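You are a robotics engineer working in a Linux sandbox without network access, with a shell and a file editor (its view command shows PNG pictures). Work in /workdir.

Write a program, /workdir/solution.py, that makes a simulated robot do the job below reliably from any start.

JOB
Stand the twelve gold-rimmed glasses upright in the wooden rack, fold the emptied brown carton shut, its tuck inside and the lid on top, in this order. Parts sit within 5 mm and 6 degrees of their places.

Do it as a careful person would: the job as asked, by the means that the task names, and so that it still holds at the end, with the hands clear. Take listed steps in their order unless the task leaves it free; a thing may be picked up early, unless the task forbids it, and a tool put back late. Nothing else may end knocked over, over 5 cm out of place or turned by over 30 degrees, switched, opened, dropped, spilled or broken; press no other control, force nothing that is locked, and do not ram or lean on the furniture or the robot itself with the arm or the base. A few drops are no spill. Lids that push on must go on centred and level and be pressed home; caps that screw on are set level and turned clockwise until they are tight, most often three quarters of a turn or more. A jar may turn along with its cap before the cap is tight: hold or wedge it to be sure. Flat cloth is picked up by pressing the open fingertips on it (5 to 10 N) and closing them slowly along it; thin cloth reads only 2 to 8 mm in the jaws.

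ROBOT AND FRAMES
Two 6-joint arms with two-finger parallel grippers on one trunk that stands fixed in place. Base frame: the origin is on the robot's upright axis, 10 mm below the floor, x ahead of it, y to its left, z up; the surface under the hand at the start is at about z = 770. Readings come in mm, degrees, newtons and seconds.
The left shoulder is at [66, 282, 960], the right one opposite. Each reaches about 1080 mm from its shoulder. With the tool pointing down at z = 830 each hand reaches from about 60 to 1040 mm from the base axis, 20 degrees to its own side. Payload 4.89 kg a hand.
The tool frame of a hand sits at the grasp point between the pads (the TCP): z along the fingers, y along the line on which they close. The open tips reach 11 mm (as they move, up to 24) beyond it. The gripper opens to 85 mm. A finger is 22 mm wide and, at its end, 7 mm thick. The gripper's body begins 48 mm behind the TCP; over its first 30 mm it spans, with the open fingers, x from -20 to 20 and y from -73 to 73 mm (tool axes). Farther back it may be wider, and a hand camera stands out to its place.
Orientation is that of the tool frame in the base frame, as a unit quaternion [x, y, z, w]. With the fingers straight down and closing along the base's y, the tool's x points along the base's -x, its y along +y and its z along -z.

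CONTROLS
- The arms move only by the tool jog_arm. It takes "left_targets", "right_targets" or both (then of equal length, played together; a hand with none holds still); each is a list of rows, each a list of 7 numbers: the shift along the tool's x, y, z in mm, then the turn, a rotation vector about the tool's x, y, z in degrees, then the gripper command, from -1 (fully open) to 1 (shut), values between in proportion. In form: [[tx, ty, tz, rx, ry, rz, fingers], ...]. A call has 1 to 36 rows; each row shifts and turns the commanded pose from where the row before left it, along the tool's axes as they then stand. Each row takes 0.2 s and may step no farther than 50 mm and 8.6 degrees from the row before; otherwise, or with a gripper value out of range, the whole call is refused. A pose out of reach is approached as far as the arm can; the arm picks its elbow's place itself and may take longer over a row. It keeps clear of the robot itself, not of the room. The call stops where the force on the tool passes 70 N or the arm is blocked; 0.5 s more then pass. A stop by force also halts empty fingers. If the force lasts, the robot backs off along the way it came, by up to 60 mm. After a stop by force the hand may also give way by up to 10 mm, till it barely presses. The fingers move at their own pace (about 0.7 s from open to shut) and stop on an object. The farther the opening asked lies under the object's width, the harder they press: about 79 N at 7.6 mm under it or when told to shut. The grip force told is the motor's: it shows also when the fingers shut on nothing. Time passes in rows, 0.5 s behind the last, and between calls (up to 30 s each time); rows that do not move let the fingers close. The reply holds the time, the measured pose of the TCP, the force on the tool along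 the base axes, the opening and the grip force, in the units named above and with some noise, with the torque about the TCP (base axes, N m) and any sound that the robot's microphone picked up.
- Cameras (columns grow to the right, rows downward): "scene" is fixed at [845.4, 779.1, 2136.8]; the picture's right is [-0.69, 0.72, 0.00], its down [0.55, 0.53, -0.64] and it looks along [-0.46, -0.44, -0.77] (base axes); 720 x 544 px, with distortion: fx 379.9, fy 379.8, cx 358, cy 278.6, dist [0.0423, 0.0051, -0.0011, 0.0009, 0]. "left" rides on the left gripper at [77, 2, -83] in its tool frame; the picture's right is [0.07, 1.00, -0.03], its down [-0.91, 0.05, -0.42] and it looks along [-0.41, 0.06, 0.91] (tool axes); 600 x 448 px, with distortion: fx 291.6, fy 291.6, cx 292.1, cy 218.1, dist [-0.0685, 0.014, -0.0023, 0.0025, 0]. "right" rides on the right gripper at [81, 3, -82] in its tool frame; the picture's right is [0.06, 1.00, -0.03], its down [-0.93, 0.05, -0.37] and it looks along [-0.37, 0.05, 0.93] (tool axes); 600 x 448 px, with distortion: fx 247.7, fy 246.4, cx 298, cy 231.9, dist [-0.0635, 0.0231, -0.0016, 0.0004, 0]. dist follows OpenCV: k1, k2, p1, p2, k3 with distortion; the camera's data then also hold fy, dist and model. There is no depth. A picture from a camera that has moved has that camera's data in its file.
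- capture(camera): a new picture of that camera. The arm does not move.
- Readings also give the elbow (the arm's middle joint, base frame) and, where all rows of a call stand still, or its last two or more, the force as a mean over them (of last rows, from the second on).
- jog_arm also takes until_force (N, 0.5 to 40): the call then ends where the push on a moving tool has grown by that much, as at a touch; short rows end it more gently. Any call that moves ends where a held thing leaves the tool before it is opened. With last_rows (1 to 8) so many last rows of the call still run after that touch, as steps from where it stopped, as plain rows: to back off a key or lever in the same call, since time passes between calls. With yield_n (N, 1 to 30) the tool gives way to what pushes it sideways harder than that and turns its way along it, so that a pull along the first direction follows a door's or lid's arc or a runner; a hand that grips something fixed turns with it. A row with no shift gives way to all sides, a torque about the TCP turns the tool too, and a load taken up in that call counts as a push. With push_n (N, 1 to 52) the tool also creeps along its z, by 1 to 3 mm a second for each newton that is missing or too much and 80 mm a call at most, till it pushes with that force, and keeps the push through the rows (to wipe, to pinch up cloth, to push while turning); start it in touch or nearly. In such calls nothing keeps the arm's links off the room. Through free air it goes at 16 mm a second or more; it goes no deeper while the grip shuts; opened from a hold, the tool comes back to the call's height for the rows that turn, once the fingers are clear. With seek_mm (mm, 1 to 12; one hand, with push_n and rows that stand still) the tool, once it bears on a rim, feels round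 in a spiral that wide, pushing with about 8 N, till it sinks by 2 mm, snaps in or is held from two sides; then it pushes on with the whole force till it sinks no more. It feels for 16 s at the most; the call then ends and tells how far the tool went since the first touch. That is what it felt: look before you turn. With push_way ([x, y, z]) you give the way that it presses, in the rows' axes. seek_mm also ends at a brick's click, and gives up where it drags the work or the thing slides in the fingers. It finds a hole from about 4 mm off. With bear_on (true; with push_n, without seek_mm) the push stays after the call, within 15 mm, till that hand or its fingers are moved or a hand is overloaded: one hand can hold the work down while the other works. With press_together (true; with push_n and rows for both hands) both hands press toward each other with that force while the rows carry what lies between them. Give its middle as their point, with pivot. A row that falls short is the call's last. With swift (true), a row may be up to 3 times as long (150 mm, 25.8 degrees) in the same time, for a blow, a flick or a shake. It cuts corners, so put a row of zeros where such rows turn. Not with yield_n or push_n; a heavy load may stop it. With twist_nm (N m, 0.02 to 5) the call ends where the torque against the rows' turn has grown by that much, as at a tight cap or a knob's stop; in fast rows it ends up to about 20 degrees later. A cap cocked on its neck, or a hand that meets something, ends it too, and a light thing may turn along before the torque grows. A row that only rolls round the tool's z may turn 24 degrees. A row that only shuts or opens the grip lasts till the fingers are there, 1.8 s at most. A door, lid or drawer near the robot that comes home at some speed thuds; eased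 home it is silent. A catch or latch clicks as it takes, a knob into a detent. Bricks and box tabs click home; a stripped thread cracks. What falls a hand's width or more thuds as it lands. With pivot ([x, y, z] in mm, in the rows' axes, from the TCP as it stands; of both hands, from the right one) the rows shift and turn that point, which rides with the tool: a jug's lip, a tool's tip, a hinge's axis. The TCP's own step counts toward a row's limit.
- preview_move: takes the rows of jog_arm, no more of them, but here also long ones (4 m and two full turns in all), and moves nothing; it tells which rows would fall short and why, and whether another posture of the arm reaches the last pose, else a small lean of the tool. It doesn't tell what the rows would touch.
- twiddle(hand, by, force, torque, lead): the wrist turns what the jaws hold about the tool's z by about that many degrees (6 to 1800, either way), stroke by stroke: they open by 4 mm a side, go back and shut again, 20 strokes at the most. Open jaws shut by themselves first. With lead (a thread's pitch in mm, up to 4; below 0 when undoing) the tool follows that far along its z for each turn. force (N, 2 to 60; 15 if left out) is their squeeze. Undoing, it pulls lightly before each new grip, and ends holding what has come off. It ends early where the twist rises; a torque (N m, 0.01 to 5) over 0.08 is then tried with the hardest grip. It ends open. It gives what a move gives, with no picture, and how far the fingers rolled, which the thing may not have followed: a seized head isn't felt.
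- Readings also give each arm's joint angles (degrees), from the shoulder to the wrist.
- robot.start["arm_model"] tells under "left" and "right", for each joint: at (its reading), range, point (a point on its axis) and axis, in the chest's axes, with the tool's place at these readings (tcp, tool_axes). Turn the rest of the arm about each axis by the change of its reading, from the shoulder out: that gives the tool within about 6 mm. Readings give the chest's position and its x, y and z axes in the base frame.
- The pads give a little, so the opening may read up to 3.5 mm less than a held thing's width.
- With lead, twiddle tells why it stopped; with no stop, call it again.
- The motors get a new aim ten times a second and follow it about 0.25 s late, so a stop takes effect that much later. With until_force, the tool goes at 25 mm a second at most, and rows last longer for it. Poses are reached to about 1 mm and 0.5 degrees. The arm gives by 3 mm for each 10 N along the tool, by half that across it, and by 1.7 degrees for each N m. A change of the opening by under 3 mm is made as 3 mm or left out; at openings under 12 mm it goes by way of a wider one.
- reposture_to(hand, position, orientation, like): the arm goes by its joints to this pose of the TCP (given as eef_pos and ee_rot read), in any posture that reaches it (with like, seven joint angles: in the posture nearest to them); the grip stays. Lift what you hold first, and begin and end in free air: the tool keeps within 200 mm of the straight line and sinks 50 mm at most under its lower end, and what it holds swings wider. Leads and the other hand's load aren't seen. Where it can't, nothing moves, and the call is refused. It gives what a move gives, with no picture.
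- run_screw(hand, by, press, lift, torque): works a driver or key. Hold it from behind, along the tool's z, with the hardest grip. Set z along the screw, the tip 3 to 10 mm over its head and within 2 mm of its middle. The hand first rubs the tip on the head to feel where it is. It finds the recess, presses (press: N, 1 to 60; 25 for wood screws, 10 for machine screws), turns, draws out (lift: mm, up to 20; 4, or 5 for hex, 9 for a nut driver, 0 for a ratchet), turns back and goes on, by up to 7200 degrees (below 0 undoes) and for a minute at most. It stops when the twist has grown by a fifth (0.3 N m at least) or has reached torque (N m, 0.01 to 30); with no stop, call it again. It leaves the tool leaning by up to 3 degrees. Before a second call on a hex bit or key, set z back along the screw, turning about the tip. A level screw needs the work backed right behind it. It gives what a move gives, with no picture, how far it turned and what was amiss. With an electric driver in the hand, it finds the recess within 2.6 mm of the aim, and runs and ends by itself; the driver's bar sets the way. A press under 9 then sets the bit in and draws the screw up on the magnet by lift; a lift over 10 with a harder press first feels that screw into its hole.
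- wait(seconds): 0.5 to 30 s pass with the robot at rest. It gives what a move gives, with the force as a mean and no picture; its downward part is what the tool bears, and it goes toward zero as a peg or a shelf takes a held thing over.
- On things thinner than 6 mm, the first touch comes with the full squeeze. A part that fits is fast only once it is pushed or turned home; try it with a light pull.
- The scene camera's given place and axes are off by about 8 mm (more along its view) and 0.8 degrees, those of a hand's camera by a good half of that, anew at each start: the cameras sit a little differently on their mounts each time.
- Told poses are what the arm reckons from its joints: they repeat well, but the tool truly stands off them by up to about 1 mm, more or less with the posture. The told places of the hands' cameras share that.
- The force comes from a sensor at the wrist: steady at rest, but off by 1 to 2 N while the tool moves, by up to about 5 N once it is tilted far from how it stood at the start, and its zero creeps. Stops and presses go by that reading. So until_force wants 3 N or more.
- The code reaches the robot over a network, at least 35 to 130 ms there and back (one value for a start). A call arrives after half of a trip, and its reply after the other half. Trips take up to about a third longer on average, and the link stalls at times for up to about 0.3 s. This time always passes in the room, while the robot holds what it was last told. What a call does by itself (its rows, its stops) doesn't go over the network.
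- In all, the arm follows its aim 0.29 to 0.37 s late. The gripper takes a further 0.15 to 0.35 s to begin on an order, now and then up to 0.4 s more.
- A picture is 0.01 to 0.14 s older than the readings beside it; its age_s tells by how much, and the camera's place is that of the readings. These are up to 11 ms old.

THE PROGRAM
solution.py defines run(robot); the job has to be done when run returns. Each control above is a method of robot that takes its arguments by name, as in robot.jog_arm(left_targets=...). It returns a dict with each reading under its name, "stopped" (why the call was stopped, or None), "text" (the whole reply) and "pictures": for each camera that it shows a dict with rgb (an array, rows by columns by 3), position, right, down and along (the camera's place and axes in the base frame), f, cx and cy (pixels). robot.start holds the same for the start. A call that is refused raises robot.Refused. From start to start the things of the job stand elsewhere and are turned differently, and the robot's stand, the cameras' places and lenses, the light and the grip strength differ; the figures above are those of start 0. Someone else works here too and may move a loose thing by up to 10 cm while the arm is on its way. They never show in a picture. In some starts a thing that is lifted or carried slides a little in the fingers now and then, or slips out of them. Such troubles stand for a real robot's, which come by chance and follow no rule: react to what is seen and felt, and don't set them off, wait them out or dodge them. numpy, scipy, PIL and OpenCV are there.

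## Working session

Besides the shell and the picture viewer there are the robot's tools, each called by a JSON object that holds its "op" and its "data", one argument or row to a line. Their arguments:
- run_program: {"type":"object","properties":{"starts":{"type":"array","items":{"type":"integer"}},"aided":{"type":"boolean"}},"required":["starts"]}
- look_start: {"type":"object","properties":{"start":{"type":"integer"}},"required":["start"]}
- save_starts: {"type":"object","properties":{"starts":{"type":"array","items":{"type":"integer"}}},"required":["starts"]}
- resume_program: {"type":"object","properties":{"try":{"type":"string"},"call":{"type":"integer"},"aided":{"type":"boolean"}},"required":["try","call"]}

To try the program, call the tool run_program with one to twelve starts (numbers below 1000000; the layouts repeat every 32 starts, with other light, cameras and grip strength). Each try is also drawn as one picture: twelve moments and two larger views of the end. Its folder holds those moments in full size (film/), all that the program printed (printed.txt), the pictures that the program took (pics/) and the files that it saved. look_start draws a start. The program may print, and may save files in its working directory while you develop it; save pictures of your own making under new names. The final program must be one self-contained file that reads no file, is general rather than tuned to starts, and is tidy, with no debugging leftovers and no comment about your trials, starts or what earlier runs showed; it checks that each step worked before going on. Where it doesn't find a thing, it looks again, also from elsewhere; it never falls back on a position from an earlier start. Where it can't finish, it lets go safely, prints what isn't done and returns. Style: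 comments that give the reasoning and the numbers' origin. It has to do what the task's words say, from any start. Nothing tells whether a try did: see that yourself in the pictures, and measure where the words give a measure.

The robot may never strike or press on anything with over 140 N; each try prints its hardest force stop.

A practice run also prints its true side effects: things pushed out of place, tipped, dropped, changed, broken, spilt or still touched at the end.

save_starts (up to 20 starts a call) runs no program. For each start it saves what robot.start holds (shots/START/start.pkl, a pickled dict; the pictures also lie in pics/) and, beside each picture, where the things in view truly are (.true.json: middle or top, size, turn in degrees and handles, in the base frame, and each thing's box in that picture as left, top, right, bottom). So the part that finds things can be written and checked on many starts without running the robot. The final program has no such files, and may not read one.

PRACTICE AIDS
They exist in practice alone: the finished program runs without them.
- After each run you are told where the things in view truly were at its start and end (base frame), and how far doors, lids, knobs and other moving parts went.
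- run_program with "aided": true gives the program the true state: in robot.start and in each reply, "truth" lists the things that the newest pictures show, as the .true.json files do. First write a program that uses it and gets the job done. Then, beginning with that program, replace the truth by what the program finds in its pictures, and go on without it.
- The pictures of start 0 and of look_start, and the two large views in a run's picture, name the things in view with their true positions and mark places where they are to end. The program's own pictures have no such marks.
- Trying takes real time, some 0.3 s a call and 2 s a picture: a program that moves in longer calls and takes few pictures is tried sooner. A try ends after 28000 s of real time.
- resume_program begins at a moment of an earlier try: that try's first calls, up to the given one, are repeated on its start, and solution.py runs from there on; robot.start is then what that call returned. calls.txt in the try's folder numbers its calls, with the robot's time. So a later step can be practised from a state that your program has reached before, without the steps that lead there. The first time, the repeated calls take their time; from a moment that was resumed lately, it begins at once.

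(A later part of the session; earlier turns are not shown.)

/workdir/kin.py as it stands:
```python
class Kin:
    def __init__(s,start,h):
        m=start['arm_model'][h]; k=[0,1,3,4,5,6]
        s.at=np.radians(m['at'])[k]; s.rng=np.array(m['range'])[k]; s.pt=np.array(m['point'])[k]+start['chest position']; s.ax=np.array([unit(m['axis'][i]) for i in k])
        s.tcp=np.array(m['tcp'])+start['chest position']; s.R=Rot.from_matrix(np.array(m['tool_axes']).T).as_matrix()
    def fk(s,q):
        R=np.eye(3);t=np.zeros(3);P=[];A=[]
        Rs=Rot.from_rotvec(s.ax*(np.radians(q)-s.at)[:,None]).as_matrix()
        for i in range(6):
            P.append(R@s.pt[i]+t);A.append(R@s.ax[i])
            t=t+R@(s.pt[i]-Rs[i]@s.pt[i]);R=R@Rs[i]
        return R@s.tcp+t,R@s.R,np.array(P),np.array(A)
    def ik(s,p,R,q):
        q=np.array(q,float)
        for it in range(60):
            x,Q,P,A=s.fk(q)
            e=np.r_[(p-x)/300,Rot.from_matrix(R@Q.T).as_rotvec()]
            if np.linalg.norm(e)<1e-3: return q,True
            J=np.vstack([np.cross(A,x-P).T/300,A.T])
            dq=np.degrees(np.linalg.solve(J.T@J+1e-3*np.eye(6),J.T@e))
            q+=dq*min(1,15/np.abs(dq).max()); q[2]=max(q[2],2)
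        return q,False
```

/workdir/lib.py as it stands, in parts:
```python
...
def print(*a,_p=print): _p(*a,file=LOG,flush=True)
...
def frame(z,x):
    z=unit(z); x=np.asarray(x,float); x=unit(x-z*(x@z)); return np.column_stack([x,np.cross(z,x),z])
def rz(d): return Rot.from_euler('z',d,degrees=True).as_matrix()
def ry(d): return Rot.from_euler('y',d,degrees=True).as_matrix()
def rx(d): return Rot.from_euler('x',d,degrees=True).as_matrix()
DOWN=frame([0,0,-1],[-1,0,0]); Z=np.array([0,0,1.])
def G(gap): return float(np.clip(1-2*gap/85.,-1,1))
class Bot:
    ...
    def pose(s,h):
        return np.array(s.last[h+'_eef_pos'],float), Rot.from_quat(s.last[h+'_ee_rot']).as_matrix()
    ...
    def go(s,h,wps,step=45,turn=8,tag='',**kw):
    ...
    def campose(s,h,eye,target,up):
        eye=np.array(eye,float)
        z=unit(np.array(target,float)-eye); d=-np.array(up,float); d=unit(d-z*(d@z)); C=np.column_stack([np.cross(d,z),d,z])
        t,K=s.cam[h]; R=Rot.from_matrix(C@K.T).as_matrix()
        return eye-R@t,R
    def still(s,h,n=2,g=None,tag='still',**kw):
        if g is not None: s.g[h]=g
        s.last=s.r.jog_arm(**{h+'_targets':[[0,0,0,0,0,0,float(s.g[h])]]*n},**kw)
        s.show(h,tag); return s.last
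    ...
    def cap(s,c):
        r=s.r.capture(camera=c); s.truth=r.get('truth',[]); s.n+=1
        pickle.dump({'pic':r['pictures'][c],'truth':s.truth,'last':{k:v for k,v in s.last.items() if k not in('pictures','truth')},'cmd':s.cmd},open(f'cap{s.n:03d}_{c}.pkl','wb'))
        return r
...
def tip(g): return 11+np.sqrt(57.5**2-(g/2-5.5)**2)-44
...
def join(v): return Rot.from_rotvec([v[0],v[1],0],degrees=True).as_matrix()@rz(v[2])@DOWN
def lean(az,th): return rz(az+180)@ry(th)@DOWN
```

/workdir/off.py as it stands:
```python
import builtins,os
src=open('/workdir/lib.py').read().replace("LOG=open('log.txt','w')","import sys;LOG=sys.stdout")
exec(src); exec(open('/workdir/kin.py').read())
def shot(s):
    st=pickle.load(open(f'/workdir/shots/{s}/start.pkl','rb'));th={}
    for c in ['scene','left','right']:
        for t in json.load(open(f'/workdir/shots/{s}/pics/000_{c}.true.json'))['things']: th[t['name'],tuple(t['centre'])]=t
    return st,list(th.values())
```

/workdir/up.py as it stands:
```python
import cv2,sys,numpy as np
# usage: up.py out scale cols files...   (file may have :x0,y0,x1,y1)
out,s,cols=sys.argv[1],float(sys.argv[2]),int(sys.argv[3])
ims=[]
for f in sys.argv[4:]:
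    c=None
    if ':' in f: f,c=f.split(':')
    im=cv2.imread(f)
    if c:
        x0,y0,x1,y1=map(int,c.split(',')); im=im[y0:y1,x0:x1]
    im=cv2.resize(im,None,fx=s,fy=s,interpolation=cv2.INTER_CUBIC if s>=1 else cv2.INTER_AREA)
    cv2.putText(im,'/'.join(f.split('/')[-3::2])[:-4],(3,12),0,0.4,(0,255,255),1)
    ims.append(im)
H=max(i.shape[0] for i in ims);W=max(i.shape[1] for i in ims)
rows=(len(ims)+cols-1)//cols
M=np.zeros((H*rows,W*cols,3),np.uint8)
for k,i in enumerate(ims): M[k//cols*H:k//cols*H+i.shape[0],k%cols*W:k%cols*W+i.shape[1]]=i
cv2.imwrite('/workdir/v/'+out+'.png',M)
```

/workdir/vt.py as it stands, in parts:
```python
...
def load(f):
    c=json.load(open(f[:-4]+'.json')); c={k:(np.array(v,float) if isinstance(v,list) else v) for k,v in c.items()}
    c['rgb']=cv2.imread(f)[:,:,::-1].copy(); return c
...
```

View /workdir/v/a.png

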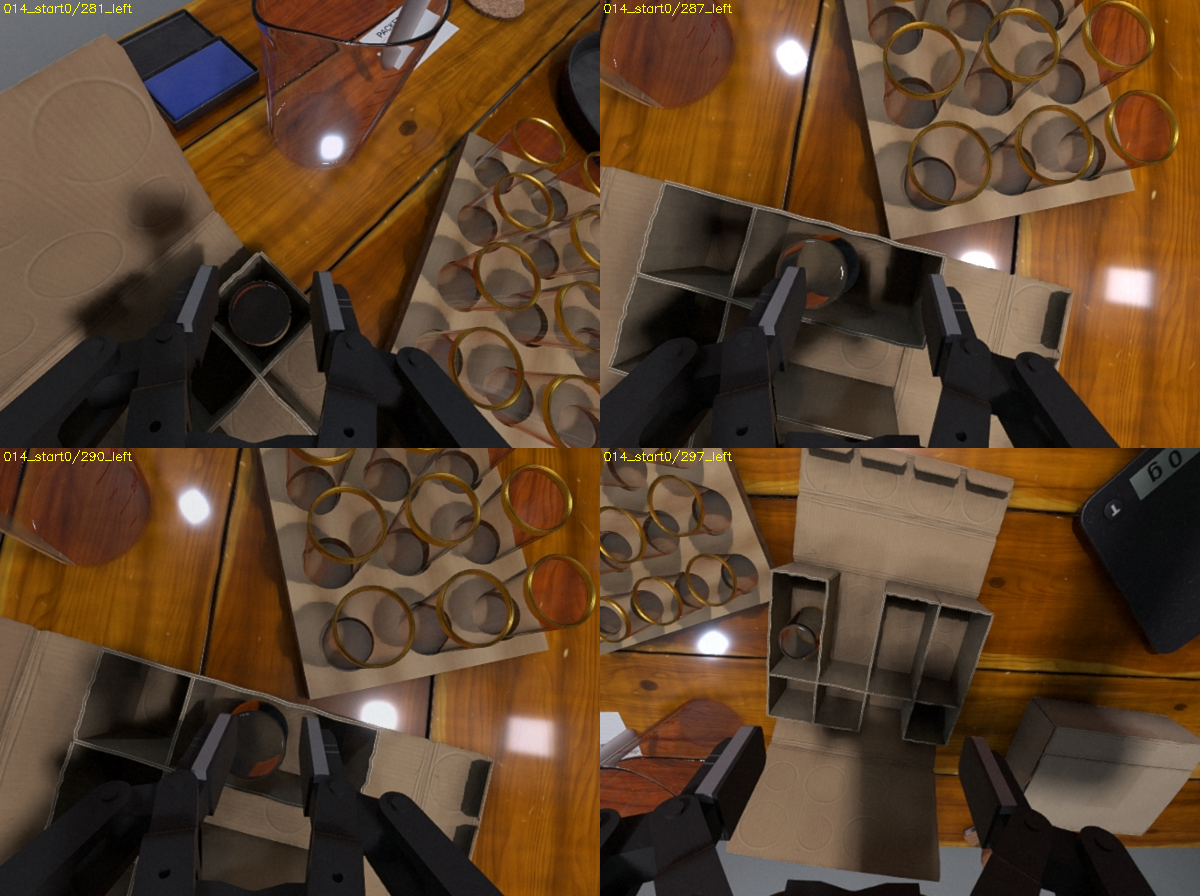

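```bash
cd /workdir && cat > e10.py <<'E'
def run(robot):
    b=Bot(robot); L,Rt='left','right'; b.g[L]=G(33)
    def st():
        b.cap(L)
        for t in b.truth:
            if t['name']=='brown carton' or ('gold' in t['name'] and t['centre'][1]>30): print('   ',t['name'],t['centre'],t['tilt'],t['yaw'])
    st()
    p,R=b.cmd[L]
    for k in (22,45,68):
        b.go(L,[(p+[0,0,k],R)],step=12); st()
E
cat lib.py e10.py > solution.py
```

```text
(no output)
```

{"op": "resume_program", "data": {
  "try": "runs/014_start0",
  "call": 242,
  "aided": true
}}

```text
start 0: the program ran to its end; ended at 470 s after 7 calls; force stops 0; side effects: dozen glass23 is still touched; picture: runs/015_start0/film.png
truly, at the start (base frame, mm): wooden glass rack middle [694.0, -105.0, 778.0], turned -74.0 degrees; gold-rimmed shot glass middle [853.0, 236.0, 803.0], turned -93.0 degrees; gold-rimmed shot glass middle [850.0, 185.0, 803.0], turned -93.0 degrees; gold-rimmed shot glass middle [848.0, 134.0, 803.0], turned -93.0 degrees; gold-rimmed shot glass middle [845.0, 82.0, 803.0], turned -93.0 degrees; gold-rimmed shot glass middle [800.0, 239.0, 803.0], turned -93.0 degrees; gold-rimmed shot glass middle [798.0, 188.0, 803.0], turned -93.0 degrees; gold-rimmed shot glass middle [795.0, 136.0, 803.0], turned -93.0 degrees; gold-rimmed shot glass middle [792.0, 85.0, 803.0], turned -93.0 degrees; gold-rimmed shot glass middle [748.0, 242.0, 803.0], turned -93.0 degrees; gold-rimmed shot glass middle [745.0, 190.0, 803.0], turned -93.0 degrees; gold-rimmed shot glass middle [742.0, 139.0, 803.0], turned -93.0 degrees; gold-rimmed shot glass middle [739.0, 88.0, 803.0], turned -93.0 degrees; brown carton middle [796.0, 162.0, 802.0], turned -93.0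 degrees; kitchen scale tare button middle [664.0, 374.0, 789.0], slid to -0.0 (shut 0.0, open 2.0); brown carton slotted tuck middle [604.0, 172.0, 782.0], turned to 40.0 degrees (shut 0.0, open 80.0)
truly, at the end (base frame, mm): wooden glass rack middle [694.0, -105.0, 778.0], turned -74.0 degrees; gold-rimmed shot glass middle [687.0, -76.0, 809.0], turned -94.0 degrees; gold-rimmed shot glass middle [719.0, -195.0, 809.0], turned 65.0 degrees; gold-rimmed shot glass middle [645.0, -153.0, 809.0], turned -94.0 degrees; gold-rimmed shot glass middle [846.0, 68.0, 869.0], turned -91.0 degrees; gold-rimmed shot glass middle [702.0, -136.0, 809.0], turned 63.0 degrees; gold-rimmed shot glass middle [625.0, -93.0, 809.0], turned -94.0 degrees; gold-rimmed shot glass middle [780.0, -178.0, 809.0], turned 64.0 degrees; gold-rimmed shot glass middle [726.0, 0.0, 809.0], turned -94.0 degrees; gold-rimmed shot glass middle [611.0, -34.0, 809.0], turned -94.0 degrees; gold-rimmed shot glass middle [763.0, -118.0, 809.0], turned 65.0 degrees; gold-rimmed shot glass middle [666.0, -17.0, 809.0], turned -94.0 degrees; gold-rimmed shot glass middle [745.0, -58.0, 809.0], turned 68.0 degrees; brown carton middle [796.0, 147.0, 802.0], turned -91.0 degrees; brown carton lid middle [935.0, 143.0, 884.0], turned to 60.3 degrees (shut 0.0, open 100.0); brown carton back wall middle [899.0, 144.0, 797.0], turned to 41.4 degrees (shut 0.0, open 90.0)
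truly, parts that move: kitchen scale tare button slides from 0 (shut) to 2 (open) mm: -0 at the start, -0 to -0 on the way, -0 at the end; brown carton slotted tuck turns from 0 (shut) to 80 (open) degrees: 40 at the start, 40 to 40.1 on the way, 40.1 at the end; brown carton front wall turns from 0 (shut) to 90 (open) degrees: 90 at the start, 90 to 90 on the way, 90 at the end; brown carton lid turns from 0 (shut) to 100 (open) degrees: 60 at the start, 60 to 60.3 on the way, 60.3 at the end; brown carton back wall turns from 0 (shut) to 90 (open) degrees: 40.1 at the start, 40.1 to 41.4 on the way, 41.4 at the end; brown carton top flap turns from 0 (shut) to 100 (open) degrees: 87.1 at the start, 87.1 to 88 on the way, 88 at the end
```

```bash
cd /workdir && D=$(ls -d runs/*|tail -1); cat $D/log.txt | cut -c1-200
```

```text
    gold-rimmed shot glass [846.0, 68.0, 803.0] 180 -91.0
    brown carton [796.0, 147.0, 802.0] 0 -91.0
go l t 466.9 [840.5  73.9 866.7] e [ 0.   0.1 -2.8] [0.2 0.2 0. ] F [1.4, 1.0, -1.9] gap 38.4 38.1  
    gold-rimmed shot glass [846.0, 68.0, 822.0] 179 -91.0
    brown carton [796.0, 147.0, 802.0] 0 -91.0
go l t 468.2 [840.6  73.7 889.5] e [ 0.1 -0.1 -3. ] [0.2 0.2 0. ] F [1.4, 0.8, -2.1] gap 38.4 38.6  
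    gold-rimmed shot glass [846.0, 68.0, 845.0] 179 -91.0
    brown carton [796.0, 147.0, 802.0] 0 -91.0
go l t 469.5 [841.   73.8 913.3] e [ 0.5  0.  -2.2] [0.2 0.2 0. ] F [1.6, 0.9, -1.7] gap 38.4 38.0  
    gold-rimmed shot glass [846.0, 68.0, 869.0] 179 -91.0
    brown carton [796.0, 147.0, 802.0] 0 -91.0
```

```bash
cd /workdir && cat > e10.py <<'E'
def run(robot):
    b=Bot(robot); L,Rt='left','right'; b.g[L]=G(33); yaw=-3; W=39
    def st():
        b.cap(L)
        for t in b.truth:
            if t['name']=='brown carton' or ('gold' in t['name'] and t['centre'][1]>30): print('   ',t['name'],t['centre'],t['tilt'],t['yaw'])
    p,R=b.cmd[L]; R=lean(yaw-44,45)
    b.cmd[L]=(p-[.27,-2.93,4.13],R)
    q=np.array([760.8+.57,71.4+2.67,847.7])
    b.go(L,[(p+[0,0,68.3],R)]*2,step=12); st()
    b.go(L,[(q+[0,0,68.3],R)]*2,step=12); st()
    b.go(L,[(q+[0,0,55],R)],step=12); st()
    b.go(L,[(q+[0,0,30],R)],step=12); st()
    b.go(L,[(q+[0,0,1],R)],step=12); st()
    b.still(L,1,G(44)); st()
    b.go(L,[(q+[0,0,16],R)]); st()
    b.go(L,[([765.6+.94,75.5+2.14,871.7-2],lean(yaw-85,30),G(53))]); st()
E
cat lib.py e10.py > solution.py
```

```text
(no output)
```

{"op": "resume_program", "data": {
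  "try": "runs/014_start0",
  "call": 242,
  "aided": true
}}

```text
start 0: the program ran to its end; ended at 480 s after 16 calls; force stops 0; side effects: dozen glass23 is still touched; picture: runs/016_start0/film.png
truly, at the start (base frame, mm): wooden glass rack middle [694.0, -105.0, 778.0], turned -74.0 degrees; gold-rimmed shot glass middle [853.0, 236.0, 803.0], turned -93.0 degrees; gold-rimmed shot glass middle [850.0, 185.0, 803.0], turned -93.0 degrees; gold-rimmed shot glass middle [848.0, 134.0, 803.0], turned -93.0 degrees; gold-rimmed shot glass middle [845.0, 82.0, 803.0], turned -93.0 degrees; gold-rimmed shot glass middle [800.0, 239.0, 803.0], turned -93.0 degrees; gold-rimmed shot glass middle [798.0, 188.0, 803.0], turned -93.0 degrees; gold-rimmed shot glass middle [795.0, 136.0, 803.0], turned -93.0 degrees; gold-rimmed shot glass middle [792.0, 85.0, 803.0], turned -93.0 degrees; gold-rimmed shot glass middle [748.0, 242.0, 803.0], turned -93.0 degrees; gold-rimmed shot glass middle [745.0, 190.0, 803.0], turned -93.0 degrees; gold-rimmed shot glass middle [742.0, 139.0, 803.0], turned -93.0 degrees; gold-rimmed shot glass middle [739.0, 88.0, 803.0], turned -93.0 degrees; brown carton middle [796.0, 162.0, 802.0], turned -93.0 degrees; kitchen scale tare button middle [664.0, 374.0, 789.0], slid to -0.0 (shut 0.0, open 2.0); brown carton slotted tuck middle [604.0, 172.0, 782.0], turned to 40.0 degrees (shut 0.0, open 80.0)
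truly, at the end (base frame, mm): wooden glass rack middle [694.0, -108.0, 778.0], turned -74.0 degrees; gold-rimmed shot glass middle [687.0, -78.0, 809.0], turned -94.0 degrees; gold-rimmed shot glass middle [718.0, -198.0, 809.0], turned 64.0 degrees; gold-rimmed shot glass middle [645.0, -155.0, 809.0], turned -94.0 degrees; gold-rimmed shot glass middle [774.0, 49.0, 862.0], turned -126.0 degrees; gold-rimmed shot glass middle [702.0, -139.0, 809.0], turned 62.0 degrees; gold-rimmed shot glass middle [625.0, -95.0, 809.0], turned -95.0 degrees; gold-rimmed shot glass middle [779.0, -182.0, 809.0], turned 63.0 degrees; gold-rimmed shot glass middle [727.0, -2.0, 809.0], turned -95.0 degrees; gold-rimmed shot glass middle [611.0, -36.0, 809.0], turned -95.0 degrees; gold-rimmed shot glass middle [763.0, -121.0, 809.0], turned 65.0 degrees; gold-rimmed shot glass middle [667.0, -19.0, 809.0], turned -95.0 degrees; gold-rimmed shot glass middle [745.0, -61.0, 809.0], turned 68.0 degrees; brown carton middle [842.0, 104.0, 802.0], turned -126.0 degrees; brown carton front wall middle [750.0, 171.0, 771.0], turned to 90.0 degrees (shut 0.0, open 90.0); brown carton top flap middle [702.0, 207.0, 772.0], turned to 88.7 degrees (shut 0.0, open 100.0)
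truly, parts that move: kitchen scale tare button slides from 0 (shut) to 2 (open) mm: -0 at the start, -0 to -0 on the way, -0 at the end; brown carton slotted tuck turns from 0 (shut) to 80 (open) degrees: 40 at the start, 40 to 40 on the way, 40 at the end; brown carton back wall turns from 0 (shut) to 90 (open) degrees: 41.4 at the start, 41.2 to 41.6 on the way, 41.6 at the end; brown carton lid turns from 0 (shut) to 100 (open) degrees: 60.3 at the start, 60.3 to 60.3 on the way, 60.3 at the end; brown carton front wall turns from 0 (shut) to 90 (open) degrees: 90 at the start, 89.9 to 90 on the way, 90 at the end; brown carton top flap turns from 0 (shut) to 100 (open) degrees: 88.4 at the start, 88.4 to 88.7 on the way, 88.7 at the end
```

```bash
cd /workdir && D=$(ls -d runs/*|tail -1); cat $D/log.txt | cut -c1-200
```

```text
go l t 467.9 [840.1  70.2 917.9] e [-0.4 -3.6  2.1] [ 0.4 -0.4 -0.5] F [1.3, 1.1, -1.7] gap 38.4 38.3  
    gold-rimmed shot glass [845.0, 65.0, 873.0] 179 -91.0
    brown carton [797.0, 146.0, 802.0] 0 -92.0
go l t 470.5 [760.9  71.8 917.2] e [-0.47 -2.27  1.2 ] [ 0.4 -0.4 -0.5] F [1.4, 0.8, -1.5] gap 38.4 38.5  
    gold-rimmed shot glass [766.0, 66.0, 873.0] 179 -91.0
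    brown carton [797.0, 146.0, 802.0] 0 -92.0
go l t 471.8 [760.6  72.  909.6] e [-0.77 -2.07  6.9 ] [-0.1 -0.6 -0.6] F [-1.0, 2.6, 9.0] gap 38.4 38.8  
    gold-rimmed shot glass [766.0, 66.0, 865.0] 180 -91.0
    brown carton [797.0, 146.0, 802.0] 0 -92.0
go l t 473.3 [761.2  74.  897.5] e [-0.17 -0.07 19.8 ] [-0.3 -1.7 -0.9] F [-0.3, 6.5, 33.5] gap 38.4 38.7  
    gold-rimmed shot glass [770.0, 60.0, 857.0] 159 -96.0
    brown carton [797.0, 139.0, 831.0] 17 -90.0
go l t 474.9 [762.8  78.  884.1] e [ 1.43  3.93 35.4 ] [-0.9 -2.7 -1.2] F [1.9, 15.6, 61.6] gap 41.4 63.3  
    gold-rimmed shot glass [772.0, 60.0, 853.0] 138 -107.0
    brown carton [797.0, 139.0, 828.0] 15 -89.0
still l t 476.6 [761.3  72.4 850. ] e [-0.07 -1.67  1.3 ] [ 0.2 -0.2 -0.6] F [2.38, 6.3, 15.18] gap 44.5 1.1  
    gold-rimmed shot glass [781.0, 58.0, 856.0] 156 -102.0
    brown carton [840.0, 104.0, 810.0] 5 -125.0
go l t 477.8 [761.1  72.1 864.6] e [-0.27 -1.97  0.9 ] [ 0.2 -0.2 -0.8] F [1.2, 1.4, -1.6] gap 44.1 0.0  
    gold-rimmed shot glass [776.0, 58.0, 863.0] 157 -114.0
    brown carton [842.0, 104.0, 802.0] 0 -126.0
go l t 479.9 [766.6  75.6 871.9] e [ 0.06 -2.04  2.2 ] [ 0.2 -0.3 -0.5] F [1.3, 0.8, -0.8] gap 53.2 0.0  
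    gold-rimmed shot glass [774.0, 49.0, 862.0] 159 -126.0
    brown carton [842.0, 104.0, 802.0] 0 -126.0
```

```bash
cd /workdir && cat >> lib.py <<'E'
def sync(b,h): b.cmd[h]=b.pose(h)
def hinge(b,cams=('left',),full=False):
    T={}
    for c in cams:
        b.cap(c); T.update({t['name'][13:]:t for t in b.truth if 'brown' in t['name']})
    print('   #',b.n,' | '.join((f"{k} {t['now']}"+(f" {t['pivot']} {t['centre']}" if full else '') if 'now' in t else f"{t['centre']} {t['yaw']} {t['tilt']}") for k,t in sorted(T.items())))
    return T
E
cat > e11.py <<'E'
def run(robot):
    b=Bot(robot); L,Rt='left','right'; b.g[L]=G(33); W=39
    p,R=b.cmd[L]; b.cmd[L]=(p-[0,0,2.8],R)
    q=np.array([450,200,p[2]])
    b.go(L,[(p+[0,0,72],R),(q+[0,0,72],R),(q+[0,0,0],R),(q,R,G(60)),(q+[0,0,80],R)],step=20)
    b.go(L,[([650,150,1000],DOWN,-1)]); sync(b,L)
    b.go(Rt,[b.campose(Rt,[640,-120,980],[720,140,830],[0,0,1])]); sync(b,Rt)
    hinge(b,(L,Rt,'scene'),True)
E
cat lib.py e11.py > solution.py
```

```text
(no output)
```

{"op": "resume_program", "data": {
  "try": "runs/014_start0",
  "call": 242,
  "aided": true
}}

```text
start 0: the program ran to its end; ended at 483 s after 6 calls; force stops 0; side effects: tray was pushed out of place; tray is still touched; picture: runs/017_start0/film.png
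truly, at the start (base frame, mm): wooden glass rack middle [694.0, -105.0, 778.0], turned -74.0 degrees; gold-rimmed shot glass middle [853.0, 236.0, 803.0], turned -93.0 degrees; gold-rimmed shot glass middle [850.0, 185.0, 803.0], turned -93.0 degrees; gold-rimmed shot glass middle [848.0, 134.0, 803.0], turned -93.0 degrees; gold-rimmed shot glass middle [845.0, 82.0, 803.0], turned -93.0 degrees; gold-rimmed shot glass middle [800.0, 239.0, 803.0], turned -93.0 degrees; gold-rimmed shot glass middle [798.0, 188.0, 803.0], turned -93.0 degrees; gold-rimmed shot glass middle [795.0, 136.0, 803.0], turned -93.0 degrees; gold-rimmed shot glass middle [792.0, 85.0, 803.0], turned -93.0 degrees; gold-rimmed shot glass middle [748.0, 242.0, 803.0], turned -93.0 degrees; gold-rimmed shot glass middle [745.0, 190.0, 803.0], turned -93.0 degrees; gold-rimmed shot glass middle [742.0, 139.0, 803.0], turned -93.0 degrees; gold-rimmed shot glass middle [739.0, 88.0, 803.0], turned -93.0 degrees; brown carton middle [796.0, 162.0, 802.0], turned -93.0 degrees; kitchen scale tare button middle [664.0, 374.0, 789.0], slid to -0.0 (shut 0.0, open 2.0); brown carton slotted tuck middle [604.0, 172.0, 782.0], turned to 40.0 degrees (shut 0.0, open 80.0)
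truly, at the end (base frame, mm): wooden glass rack middle [694.0, -105.0, 778.0], turned -74.0 degrees; gold-rimmed shot glass middle [687.0, -76.0, 809.0], turned -94.0 degrees; gold-rimmed shot glass middle [719.0, -195.0, 809.0], turned 65.0 degrees; gold-rimmed shot glass middle [645.0, -153.0, 809.0], turned -94.0 degrees; gold-rimmed shot glass middle [456.0, 197.0, 801.0], turned -93.0 degrees; gold-rimmed shot glass middle [702.0, -136.0, 809.0], turned 63.0 degrees; gold-rimmed shot glass middle [625.0, -93.0, 809.0], turned -94.0 degrees; gold-rimmed shot glass middle [780.0, -178.0, 809.0], turned 64.0 degrees; gold-rimmed shot glass middle [726.0, 0.0, 809.0], turned -94.0 degrees; gold-rimmed shot glass middle [611.0, -34.0, 809.0], turned -94.0 degrees; gold-rimmed shot glass middle [763.0, -118.0, 809.0], turned 65.0 degrees; gold-rimmed shot glass middle [666.0, -17.0, 809.0], turned -94.0 degrees; gold-rimmed shot glass middle [745.0, -58.0, 809.0], turned 68.0 degrees; brown carton middle [796.0, 147.0, 802.0], turned -91.0 degrees; brown carton slotted tuck middle [603.0, 152.0, 781.0], turned to 40.1 degrees (shut 0.0, open 80.0); brown carton top flap middle [622.0, 151.0, 772.0], turned to 88.0 degrees (shut 0.0, open 100.0)
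truly, parts that move: kitchen scale tare button slides from 0 (shut) to 2 (open) mm: -0 at the start, -0 to -0 on the way, -0 at the end; brown carton slotted tuck turns from 0 (shut) to 80 (open) degrees: 40 at the start, 40 to 40.1 on the way, 40.1 at the end; brown carton back wall turns from 0 (shut) to 90 (open) degrees: 41.4 at the start, 41.4 to 41.4 on the way, 41.4 at the end; brown carton lid turns from 0 (shut) to 100 (open) degrees: 60.3 at the start, 60.3 to 60.3 on the way, 60.3 at the end; brown carton front wall turns from 0 (shut) to 90 (open) degrees: 90 at the start, 90 to 90 on the way, 90 at the end; brown carton top flap turns from 0 (shut) to 100 (open) degrees: 88 at the start, 88 to 88 on the way, 88 at the end
```

```bash
cd /workdir && D=$(ls -d runs/*|tail -1); cat $D/log.txt | cut -c1-600; tail -3 $D/calls.txt; ls $D/pics; python3 up.py a 1 2 $(ls $D/pics/*left.png|tail -1) $(ls $D/pics/*right.png|tail -1)
```

```text
go l t 473.5 [449.7 199.  929.7] e [-0.3 -1.   2.2] [0.5 0.2 0.1] F [0.8, 0.8, -1.2] gap 60.0 0.1  
go l t 477.9 [ 649.1  148.4 1001.3] e [-0.9 -1.6  1.3] [0.2 0.3 0.1] F [0.2, 0.1, -0.7] gap 84.7 0.0  
go r t 482.1 [650.1 -51.1 911.3] e [0. 0. 0.] [0. 0. 0.] F [-0.9, -3.8, -0.7] gap 54.0 0.0 stopped in row 11 (right hand): the arm was blocked (forearm on something outside); the commanded pose is now the measured one {'the right forearm leant on something, up to 81 N': '', 'hardest press of base, trunk or arm so far': '79 N', 'stops so far': 1, 'stopped in row 11 (right hand)': 'the arm was blocked (forearm on something outside); the commanded pose is now the measured one'}
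   # 3 [796.0, 147.0, 802.0] -91.0 0 | slotted tuck 40.1 [596.0, 152.0, 773.0] [603.0, 152.0, 781.0] | top flap 88.0 [649.0, 151.0, 771.0] [622.0, 151.0, 772.0]
246 482.3 s capture
247 482.4 s capture
248 482.5 s capture
289_left.json
289_left.png
290_right.json
290_right.png
291_scene.json
291_scene.png
```

View /workdir/v/a.png

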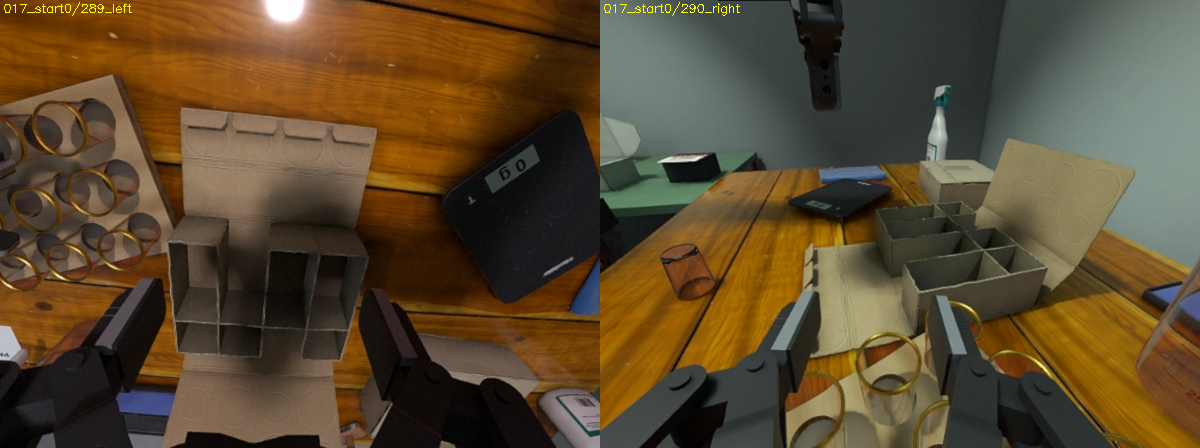

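```bash
cd /workdir && cat > t1.py <<'E'
exec(open('off.py').read())
st,tr=shot(0)
d=pickle.load(open('runs/017_start0/cap002_right.pkl','rb'))
q=np.array(d['last']['right_joint angles'])[[0,1,3,4,5,6]]
K=Kin(st,'right'); x,R,P,A=K.fk(q); print(q,x,R[:,2],d['last']['right_elbow']); print(P); print(A)
d=pickle.load(open('runs/014_start0/cap066_right.pkl','rb'))
for h in('left','right'):
    q=np.array(d['last'][h+'_joint angles'])[[0,1,3,4,5,6]]
    K=Kin(st,h); x,R,P,A=K.fk(q); print(q,x,R[:,2]); print(P)
print(st['arm_model']['left'])
E
python3 t1.py
```

```text
[  0.4  52.6 105.7 222.4  17.8 157.7] [650.04 -51.4  911.57] [ 0.27  0.95 -0.13] [397.9, -411.2, 1218.2]
[[  59.9  -420.    960.  ]
 [  58.96 -282.03  960.  ]
 [ 397.5  -410.69 1218.06]
 [ 542.38 -409.63  853.87]
 [ 541.51 -282.66  853.9 ]
 [ 611.98 -186.99  930.51]]
[[ 0.    0.    1.  ]
 [-0.01  1.    0.  ]
 [-0.01  1.    0.  ]
 [ 0.01 -1.   -0.  ]
 [-0.44 -0.   -0.9 ]
 [ 0.27  0.95 -0.13]]
[  1.7  20.  139.3 162.1  25.3 -87.1] [438.14  55.84 894.16] [-0.01 -0.9  -0.43]
[[  59.9   420.    960.  ]
 [  55.81  282.11  960.  ]
 [ 204.99  408.66 1359.36]
 [ 343.48  404.63  992.69]
 [ 339.73  277.65  992.69]
 [ 439.04  184.31  954.88]]
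[ -0.1  13.6 139.2 152.9  25.1  90.2] [439.77 -67.46 921.97] [ 0.    0.91 -0.42]
[[  59.9  -420.    960.  ]
 [  60.17 -282.03  960.  ]
 [ 159.92 -413.22 1373.03]
 [ 339.05 -413.48 1024.4 ]
 [ 339.3  -286.51 1024.4 ]
 [ 439.52 -196.16  982.21]]
{'at': [-2.7, 5.55, 0.0, 94.35, 99.76, 90.03, -2.64], 'range': [[-170.0, 170.0], [-95.0, 112.0], [0.0, 0.0], [2.0, 164.0], [-66.0, 273.0], [-170.0, 170.0], [-175.0, 175.0]], 'point': [[60.0, 420.0, 0.0], [66.5, 282.2, 0.0], [66.5, 282.2, 0.0], [101.4, 414.9, 423.0], [487.1, 433.2, 355.6], [493.1, 306.3, 355.6], [592.8, 311.1, 255.4]], 'axis': [[0.0, 0.0, -1.0], [-0.0472, 0.9989, 0.0], [0.0, 0.0, 0.0], [-0.0472, 0.9989, 0.0], [0.0472, -0.9989, 0.0], [0.9989, 0.0472, -0.0024], [0.0024, -0.0005, 1.0]], 'slides': [False, False, False, False, False, False, False], 'tcp': [592.4, 311.1, 113.3], 'tool_axes': [[-1.0, -0.0011, 0.0024], [-0.0011, 1.0, 0.0005], [-0.0024, 0.0005, -1.0]]}
```

```bash
cd /workdir && cat > pre.py <<'E'
def prefix(robot):
    b=Bot(robot); L,Rt='left','right'; b.g[L]=G(33); W=39
    p,R=b.cmd[L]; b.cmd[L]=(p-[0,0,2.8],R)
    q=np.array([420,330,p[2]])
    b.go(L,[(p+[0,0,72],R),(q+[0,0,72],R),(q+[0,0,0],R),(q,R,G(60)),(q+[0,0,80],R)],step=20)
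    b.go(Rt,[([680,-130,900],lean(80,62),-1)]); sync(b,Rt)
    return b
E
cat > e11.py <<'E'
def run(robot):
    b=prefix(robot); L,Rt='left','right'
    def P(u,v,z): return np.array([796,147,769])+rz(-1.4)@[u,v,z]
    R=rz(-1.4+90)@DOWN
    b.go(L,[(P(-199,25,90),R,G(40))]); sync(b,L)
    b.go(L,[(P(-199,25,32),R)],step=15); b.still(L,2); hinge(b,(Rt,),True)
    b.still(L,3,G(14)); hinge(b,(Rt,))
    b.still(L,3,1); hinge(b,(L,Rt,),True)
    b.still(L,3,G(40)); hinge(b,(Rt,))
    robot.wait(seconds=5); hinge(b,(Rt,))
    R=rz(-1.4)@DOWN
    b.go(L,[(P(-199,25,200),b.cmd[L][1]),(P(110,0,170),R@ry(0),1)]); sync(b,L)
    hinge(b,(L,Rt,),True)
E
cat lib.py pre.py e11.py > solution.py
```

```text
(no output)
```

{"op": "resume_program", "data": {
  "try": "runs/014_start0",
  "call": 242,
  "aided": true
}}

```text
start 0: the program ran to its end; ended at 492 s after 18 calls; force stops 0; side effects: none; picture: runs/018_start0/film.png
truly, at the start (base frame, mm): wooden glass rack middle [694.0, -105.0, 778.0], turned -74.0 degrees; gold-rimmed shot glass middle [853.0, 236.0, 803.0], turned -93.0 degrees; gold-rimmed shot glass middle [850.0, 185.0, 803.0], turned -93.0 degrees; gold-rimmed shot glass middle [848.0, 134.0, 803.0], turned -93.0 degrees; gold-rimmed shot glass middle [845.0, 82.0, 803.0], turned -93.0 degrees; gold-rimmed shot glass middle [800.0, 239.0, 803.0], turned -93.0 degrees; gold-rimmed shot glass middle [798.0, 188.0, 803.0], turned -93.0 degrees; gold-rimmed shot glass middle [795.0, 136.0, 803.0], turned -93.0 degrees; gold-rimmed shot glass middle [792.0, 85.0, 803.0], turned -93.0 degrees; gold-rimmed shot glass middle [748.0, 242.0, 803.0], turned -93.0 degrees; gold-rimmed shot glass middle [745.0, 190.0, 803.0], turned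 -93.0 degrees; gold-rimmed shot glass middle [742.0, 139.0, 803.0], turned -93.0 degrees; gold-rimmed shot glass middle [739.0, 88.0, 803.0], turned -93.0 degrees; brown carton middle [796.0, 162.0, 802.0], turned -93.0 degrees; kitchen scale tare button middle [664.0, 374.0, 789.0], slid to -0.0 (shut 0.0, open 2.0); brown carton slotted tuck middle [604.0, 172.0, 782.0], turned to 40.0 degrees (shut 0.0, open 80.0)
truly, at the end (base frame, mm): wooden glass rack middle [694.0, -106.0, 778.0], turned -74.0 degrees; gold-rimmed shot glass middle [687.0, -76.0, 809.0], turned -94.0 degrees; gold-rimmed shot glass middle [719.0, -196.0, 809.0], turned 65.0 degrees; gold-rimmed shot glass middle [645.0, -153.0, 809.0], turned -94.0 degrees; gold-rimmed shot glass middle [849.0, 69.0, 803.0], turned -84.0 degrees; gold-rimmed shot glass middle [702.0, -136.0, 809.0], turned 63.0 degrees; gold-rimmed shot glass middle [625.0, -93.0, 809.0], turned -94.0 degrees; gold-rimmed shot glass middle [780.0, -178.0, 809.0], turned 64.0 degrees; gold-rimmed shot glass middle [726.0, 0.0, 809.0], turned -94.0 degrees; gold-rimmed shot glass middle [611.0, -34.0, 809.0], turned -94.0 degrees; gold-rimmed shot glass middle [763.0, -118.0, 809.0], turned 65.0 degrees; gold-rimmed shot glass middle [666.0, -17.0, 809.0], turned -94.0 degrees; gold-rimmed shot glass middle [745.0, -58.0, 809.0], turned 68.0 degrees; brown carton middle [797.0, 147.0, 802.0], turned -91.0 degrees; brown carton lid middle [938.0, 143.0, 882.0], turned to 60.3 degrees (shut 0.0, open 100.0); brown carton back wall middle [901.0, 144.0, 797.0], turned to 42.4 degrees (shut 0.0, open 90.0)
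truly, parts that move: kitchen scale tare button slides from 0 (shut) to 2 (open) mm: -0 at the start, -0 to -0 on the way, -0 at the end; brown carton slotted tuck turns from 0 (shut) to 80 (open) degrees: 40 at the start, 1 to 40.1 on the way, 1 at the end; brown carton back wall turns from 0 (shut) to 90 (open) degrees: 41.4 at the start, 41.4 to 42.4 on the way, 42.4 at the end; brown carton lid turns from 0 (shut) to 100 (open) degrees: 60.3 at the start, 60.3 to 60.3 on the way, 60.3 at the end; brown carton front wall turns from 0 (shut) to 90 (open) degrees: 90 at the start, 90 to 90 on the way, 90 at the end; brown carton top flap turns from 0 (shut) to 100 (open) degrees: 88 at the start, 88 to 91.2 on the way, 91.2 at the end
```

```bash
cd /workdir && D=$(ls -d runs/*|tail -1); cat $D/log.txt | sed 's/\.0\b//g; s/  */ /g' | cut -c1-500; python3 up.py a .7 3 $(ls $D/pics/*.png|tail -8|head -6)
```

```text
go l t 467.1 [835.9 76.3 919.4] e [0. 0. 0.] [0. 0. 0.] F [1.4, 1.3, -1.5] gap 33.4 0.1 stopped in row 5 (left hand): the held thing left the tool; the commanded pose is now the measured one {'stopped in row 5 (left hand)': 'the held thing left the tool; the commanded pose is now the measured one'}
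go r t 469.4 [ 680.2 -130.8 899.9] e [ 0.2 -0.8 -0.1] [-0.1 0.3 0.1] F [-0.7, -3.6, -0.8] gap 84.7 0.1 
go l t 471.8 [597.3 176.6 859.1] e [-0.37 -0.25 0.1 ] [-0.2 0. 0.2] F [0.5, -0.2, 0.2] gap 40.3 0.1 
go l t 473.4 [597.4 176.9 801. ] e [-0.27 0.05 -0. ] [ 0.4 -0.1 -0.2] F [0.6, -0.1, 0.1] gap 40.7 0 
still l t 474.6 [597.4 176.9 801.2] e [-0.27 0.05 0.2 ] [ 0.3 -0. -0.1] F [0.48, 0.12, -0.18] gap 40.3 0.1 
 # 1 [796, 147, 802] -91 0 | slotted tuck 40.1 [596, 152, 773] [603, 152, 781] | top flap 88 [649, 151, 771] [623, 151, 772]
still l t 476.8 [597.4 176.9 801.2] e [-0.27 0.05 0.2 ] [ 0.3 -0. -0.1] F [0.48, 0.13, -0.18] gap 13.7 0 
 # 2 [792, 148, 802] -91 0 | slotted tuck 31.2 | top flap 91.1
still l t 479 [597.4 177.1 801.3] e [-0.27 0.25 0.3 ] [ 0.3 -0. -0.1] F [0.79, 0.42, 0.87] gap 1.5 71.4 
 # 4 [797, 147, 802] -91 0 | slotted tuck 1 [597, 152, 770] [597, 152, 781] | top flap 91.1 [650, 151, 771] [624, 151, 771]
still l t 481.2 [597.2 177. 800.4] e [-0.47 0.15 -0.6 ] [ 0.3 -0. -0.1] F [0.51, 0.31, 0.38] gap 39.9 0.1 
 # 5 [797, 147, 802] -91 0 | slotted tuck 1 | top flap 91.2
 # 6 [797, 147, 802] -91 0 | slotted tuck 1 | top flap 91.2
go l t 491.2 [906. 143.6 938.9] e [ 0.03 -0.71 -0.1 ] [ 0.3 -0.1 -0.3] F [0.2, 0.5, -0.1] gap 0 62.8 
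 # 8 [797, 147, 802] -91 0 | back wall 42.4 [878, 145, 771] [901, 144, 797] | lid 60.3 [924, 143, 822] [938, 143, 882]
```

View /workdir/v/a.png

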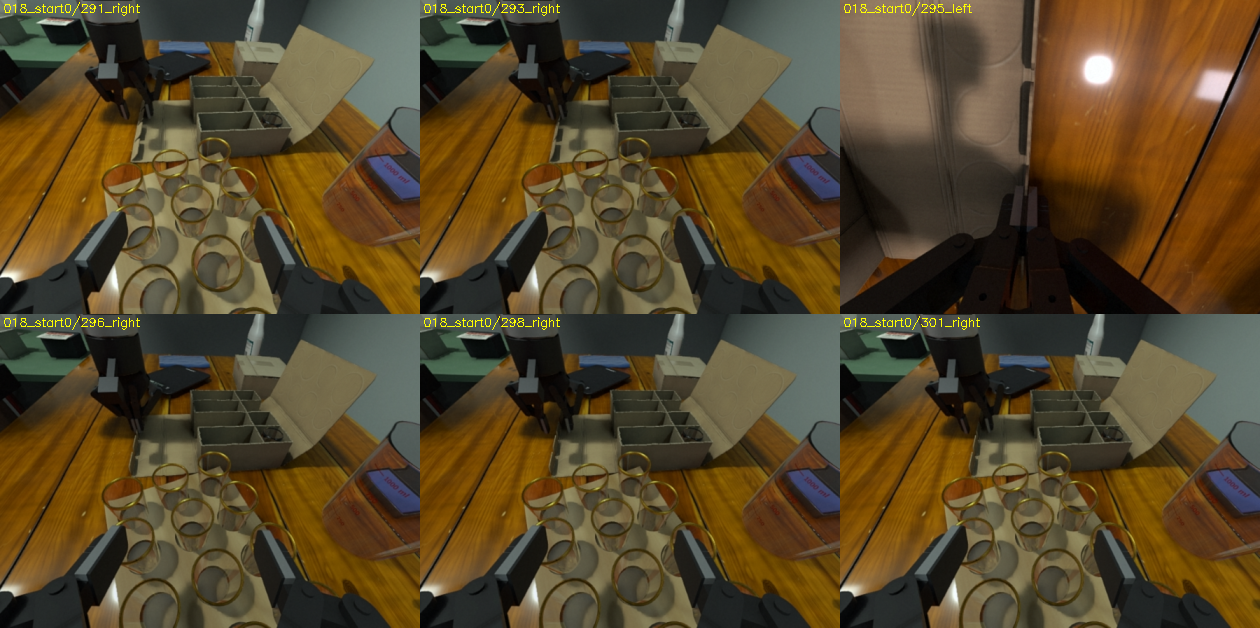

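```bash
cd /workdir && cat > e12.py <<'E'
def run(robot):
    b=Bot(robot); L,Rt='left','right'; b.g[L]=G(33); W=39; GH=63.3; z0=769; yaw=-1.4; sc=1
    def P(u,v,z): return np.array([796,147,769])+rz(-1.4)@[u,v,z]
    def near(p):
        g=sorted([t for t in b.truth if 'gold' in t['name']],key=lambda t:np.linalg.norm(t['centre']-p))
        d=np.array(g[0]['centre'])-p; print('  glass off',d,'tilt',g[0]['tilt']); return g[0]
    p,R=b.cmd[L]; p=p-[0,0,2.8]; b.cmd[L]=(p,R)
    q=p+P(-120,-25.6,0)-P(52.8,-77,0)
    b.go(L,[(p+[0,0,74],R)]*2+[(q+[0,0,74],R)]*2+[(q+[0,0,2],R),(q+[0,0,2],R,G(50))],step=15); 
    S=P(-120,-25.6,65.3)
    R=lean(yaw-85,30); off=R@[-11,0,tip(41)]+rz(yaw-85)@[5,0,0]
    b.go(L,[(b.cmd[L][0]+[0,0,15],b.cmd[L][1]),(S+10*Z-off,R,G(W+14))]); sync(b,L); b.cap(L); near(S-Z*GH/2)
    b.go(L,[(S-22*Z-off,R),(S-22*Z-off,R,G(W-5))],step=10)
    gc=R.T@(S-Z*GH/2-b.pose(L)[0])
    b.go(L,[(b.cmd[L][0]+[0,0,40],R)],step=15)
    up=5; a=rx(-up)@[0,-1,0]; H=np.array([440,20,z0+125])
    R1=lean(90,30); R2=rx(-90-up)@R1
    b.go(L,[(H+[0,0,20]-rx(-60)@R1@gc,rx(-60)@R1),(H-R2@gc,R2)])
    RR=rx(-20)@frame(-a,Z)
    b.go(Rt,[(H+a*(GH/2)-RR[:,2]*60,RR,G(60))]); sync(b,Rt); b.cap(Rt); g=near(H)
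    H=np.array(g['centre'])
    b.go(Rt,[(H+a*(GH/2)-RR[:,2]*5,RR)],step=15)
    b.still(Rt,1,G(45*sc-7)); b.still(L,1,G(W+14))
    b.go(L,[(b.cmd[L][0]-R2[:,2]*50,R2),([520,300,980],DOWN)])
    q=b.pose(Rt)[0]; foot=RR.T@(H-a*GH/2-q)
    RD=rz(16+45)@ry(-20)@DOWN; pk=np.array([694,-105,z0+18])+rz(16)@[-62.5,-62.5*1.5,0]
    b.go(Rt,[(H+[0,-50,50],rz(-90)@ry(-20)@DOWN),(pk+[0,0,GH+10]-RD@foot,RD)]); sync(b,Rt)
    b.go(Rt,[(pk+[0,0,6]-RD@foot,RD)],step=20)
    b.go(Rt,[(pk+[0,0,-18]-RD@foot,RD)],step=3,until_force=4); print('sunk',pk[2]-(b.pose(Rt)[0]+RD@foot)[2])
    b.still(Rt,1,G(45*sc+9)); b.go(Rt,[(b.cmd[Rt][0]+[0,0,90],RD)])
    b.go(Rt,[([700,-130,920],lean(75,58),-1)]); sync(b,Rt); b.still(L,1,-1)
    hinge(b,(Rt,),True)
E
cat lib.py e12.py > solution.py
```

```text
(no output)
```

{"op": "resume_program", "data": {
  "try": "runs/014_start0",
  "call": 242,
  "aided": true
}}

```text
start 0: the program ran to its end; ended at 518 s after 20 calls; force stops 0; side effects: none; picture: runs/019_start0/film.png
truly, at the start (base frame, mm): wooden glass rack middle [694.0, -105.0, 778.0], turned -74.0 degrees; gold-rimmed shot glass middle [853.0, 236.0, 803.0], turned -93.0 degrees; gold-rimmed shot glass middle [850.0, 185.0, 803.0], turned -93.0 degrees; gold-rimmed shot glass middle [848.0, 134.0, 803.0], turned -93.0 degrees; gold-rimmed shot glass middle [845.0, 82.0, 803.0], turned -93.0 degrees; gold-rimmed shot glass middle [800.0, 239.0, 803.0], turned -93.0 degrees; gold-rimmed shot glass middle [798.0, 188.0, 803.0], turned -93.0 degrees; gold-rimmed shot glass middle [795.0, 136.0, 803.0], turned -93.0 degrees; gold-rimmed shot glass middle [792.0, 85.0, 803.0], turned -93.0 degrees; gold-rimmed shot glass middle [748.0, 242.0, 803.0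], turned -93.0 degrees; gold-rimmed shot glass middle [745.0, 190.0, 803.0], turned -93.0 degrees; gold-rimmed shot glass middle [742.0, 139.0, 803.0], turned -93.0 degrees; gold-rimmed shot glass middle [739.0, 88.0, 803.0], turned -93.0 degrees; brown carton middle [796.0, 162.0, 802.0], turned -93.0 degrees; kitchen scale tare button middle [664.0, 374.0, 789.0], slid to -0.0 (shut 0.0, open 2.0); brown carton slotted tuck middle [604.0, 172.0, 782.0], turned to 40.0 degrees (shut 0.0, open 80.0)
truly, at the end (base frame, mm): wooden glass rack middle [694.0, -105.0, 778.0], turned -74.0 degrees; gold-rimmed shot glass middle [687.0, -76.0, 809.0], turned -94.0 degrees; gold-rimmed shot glass middle [719.0, -195.0, 809.0], turned 65.0 degrees; gold-rimmed shot glass middle [645.0, -153.0, 809.0], turned -94.0 degrees; gold-rimmed shot glass middle [660.0, -212.0, 809.0], turned 65.0 degrees; gold-rimmed shot glass middle [702.0, -136.0, 809.0], turned 63.0 degrees; gold-rimmed shot glass middle [625.0, -93.0, 809.0], turned -94.0 degrees; gold-rimmed shot glass middle [780.0, -178.0, 809.0], turned 64.0 degrees; gold-rimmed shot glass middle [726.0, 0.0, 809.0], turned -94.0 degrees; gold-rimmed shot glass middle [611.0, -34.0, 809.0], turned -94.0 degrees; gold-rimmed shot glass middle [763.0, -118.0, 809.0], turned 65.0 degrees; gold-rimmed shot glass middle [666.0, -17.0, 809.0], turned -94.0 degrees; gold-rimmed shot glass middle [745.0, -58.0, 809.0], turned 68.0 degrees; brown carton middle [796.0, 147.0, 802.0], turned -91.0 degrees; kitchen scale tare button middle [664.0, 374.0, 789.0], slid to -0.0 (shut 0.0, open 2.0); measuring jug middle [938.0, -111.0, 842.0], turned -96.0 degrees
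truly, parts that move: kitchen scale tare button slides from 0 (shut) to 2 (open) mm: -0 at the start, -0 to -0 on the way, -0 at the end; brown carton slotted tuck turns from 0 (shut) to 80 (open) degrees: 40 at the start, 40 to 40.1 on the way, 40.1 at the end; brown carton back wall turns from 0 (shut) to 90 (open) degrees: 41.4 at the start, 41.4 to 41.9 on the way, 41.9 at the end; brown carton lid turns from 0 (shut) to 100 (open) degrees: 60.3 at the start, 60.3 to 60.3 on the way, 60.3 at the end; brown carton front wall turns from 0 (shut) to 90 (open) degrees: 90 at the start, 90 to 90 on the way, 90 at the end; brown carton top flap turns from 0 (shut) to 100 (open) degrees: 88 at the start, 88 to 88.1 on the way, 88.1 at the end
```

```bash
cd /workdir && cat > l2.sh <<'E'
D=$(ls -d runs/*|tail -1); cat $D/log.txt | sed 's/\.0\b//g; s/  */ /g; s/ e \[[^]]*\] \[[^]]*\]//' | cut -c1-${1:-400}; echo $D; tail -1 $D/calls.txt
E
bash l2.sh
```

```text
go l t 471.9 [669.3 130.1 847.7] F [0.8, 1, -1.3] gap 50.2 0.1 
go l t 474.1 [674.7 131.6 869.5] F [1.1, 0.8, -1.1] gap 52.8 0 
 glass off [-1.41 0.66 1.35] tilt 180
go l t 477.1 [675.3 130.9 838.1] F [1.3, 0.5, -1.1] gap 39.5 46 
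go l t 478.5 [675.6 131. 878. ] F [0.9, 0.5, -1.7] gap 39.5 46.1 
go l t 484.9 [440.3 55.9 896.9] F [1.7, 0.2, -1.2] gap 39.5 45.9 
go r t 487.5 [440.9 -66.2 921.9] F [0.3, -3.6, -0.5] gap 60 0.2 
 glass off [1. 1. 0.] tilt 86
go r t 489.2 [440.8 -15. 898.7] F [0.4, -3.5, -0.4] gap 60 0.1 
still r t 491.5 [440.7 -15.9 899. ] F [-0.3, -4.04, -0.38] gap 45.2 54.8 
still l t 493.2 [441.1 55.4 896.6] F [1.3, 1.15, -1.01] gap 53.2 0.1 
go l t 497.3 [519.1 299.3 980.5] F [0.5, 0.2, -0.1] gap 53.2 0 
go r t 504.3 [ 659.5 -213.9 927.6] F [-0.3, -2, -1.6] gap 45.2 54.6 
go r t 505.9 [ 658. -213.4 861.7] F [0.4, -1.9, -0.8] gap 45.2 53.6 
go r t 508.1 [ 659.1 -213.8 845.6] F [-0.1, -1.7, 0.5] gap 45.2 53.8 stopped in row 8 (right hand): the force on the tool changed by as much as was asked; the commanded pose now lies on the row's line, as far along as the tool got {'stopped in row 8 (right hand)': "the force on the tool changed by as much as was asked; the commanded pose now lies on the row's line, as far along as the tool got"}
sunk 9.937789089621333
still r t 509.5 [ 659.1 -213.8 845.6] F [0.15, -1.84, -0.28] gap 54 0.1 
go r t 510.7 [ 659.2 -214. 935.3] F [-0.1, -1.5, -0.9] gap 54 0 
go r t 515.9 [ 699.7 -129.4 920.4] F [-0.2, -3.1, -0.6] gap 85.1 0 
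still l t 517.5 [519.1 299.3 980.6] F [0.31, 0.51, -0.53] gap 85.1 0.1 
 # 3 [796, 147, 802] -91 0
runs/019_start0
262 517.6 s capture
```

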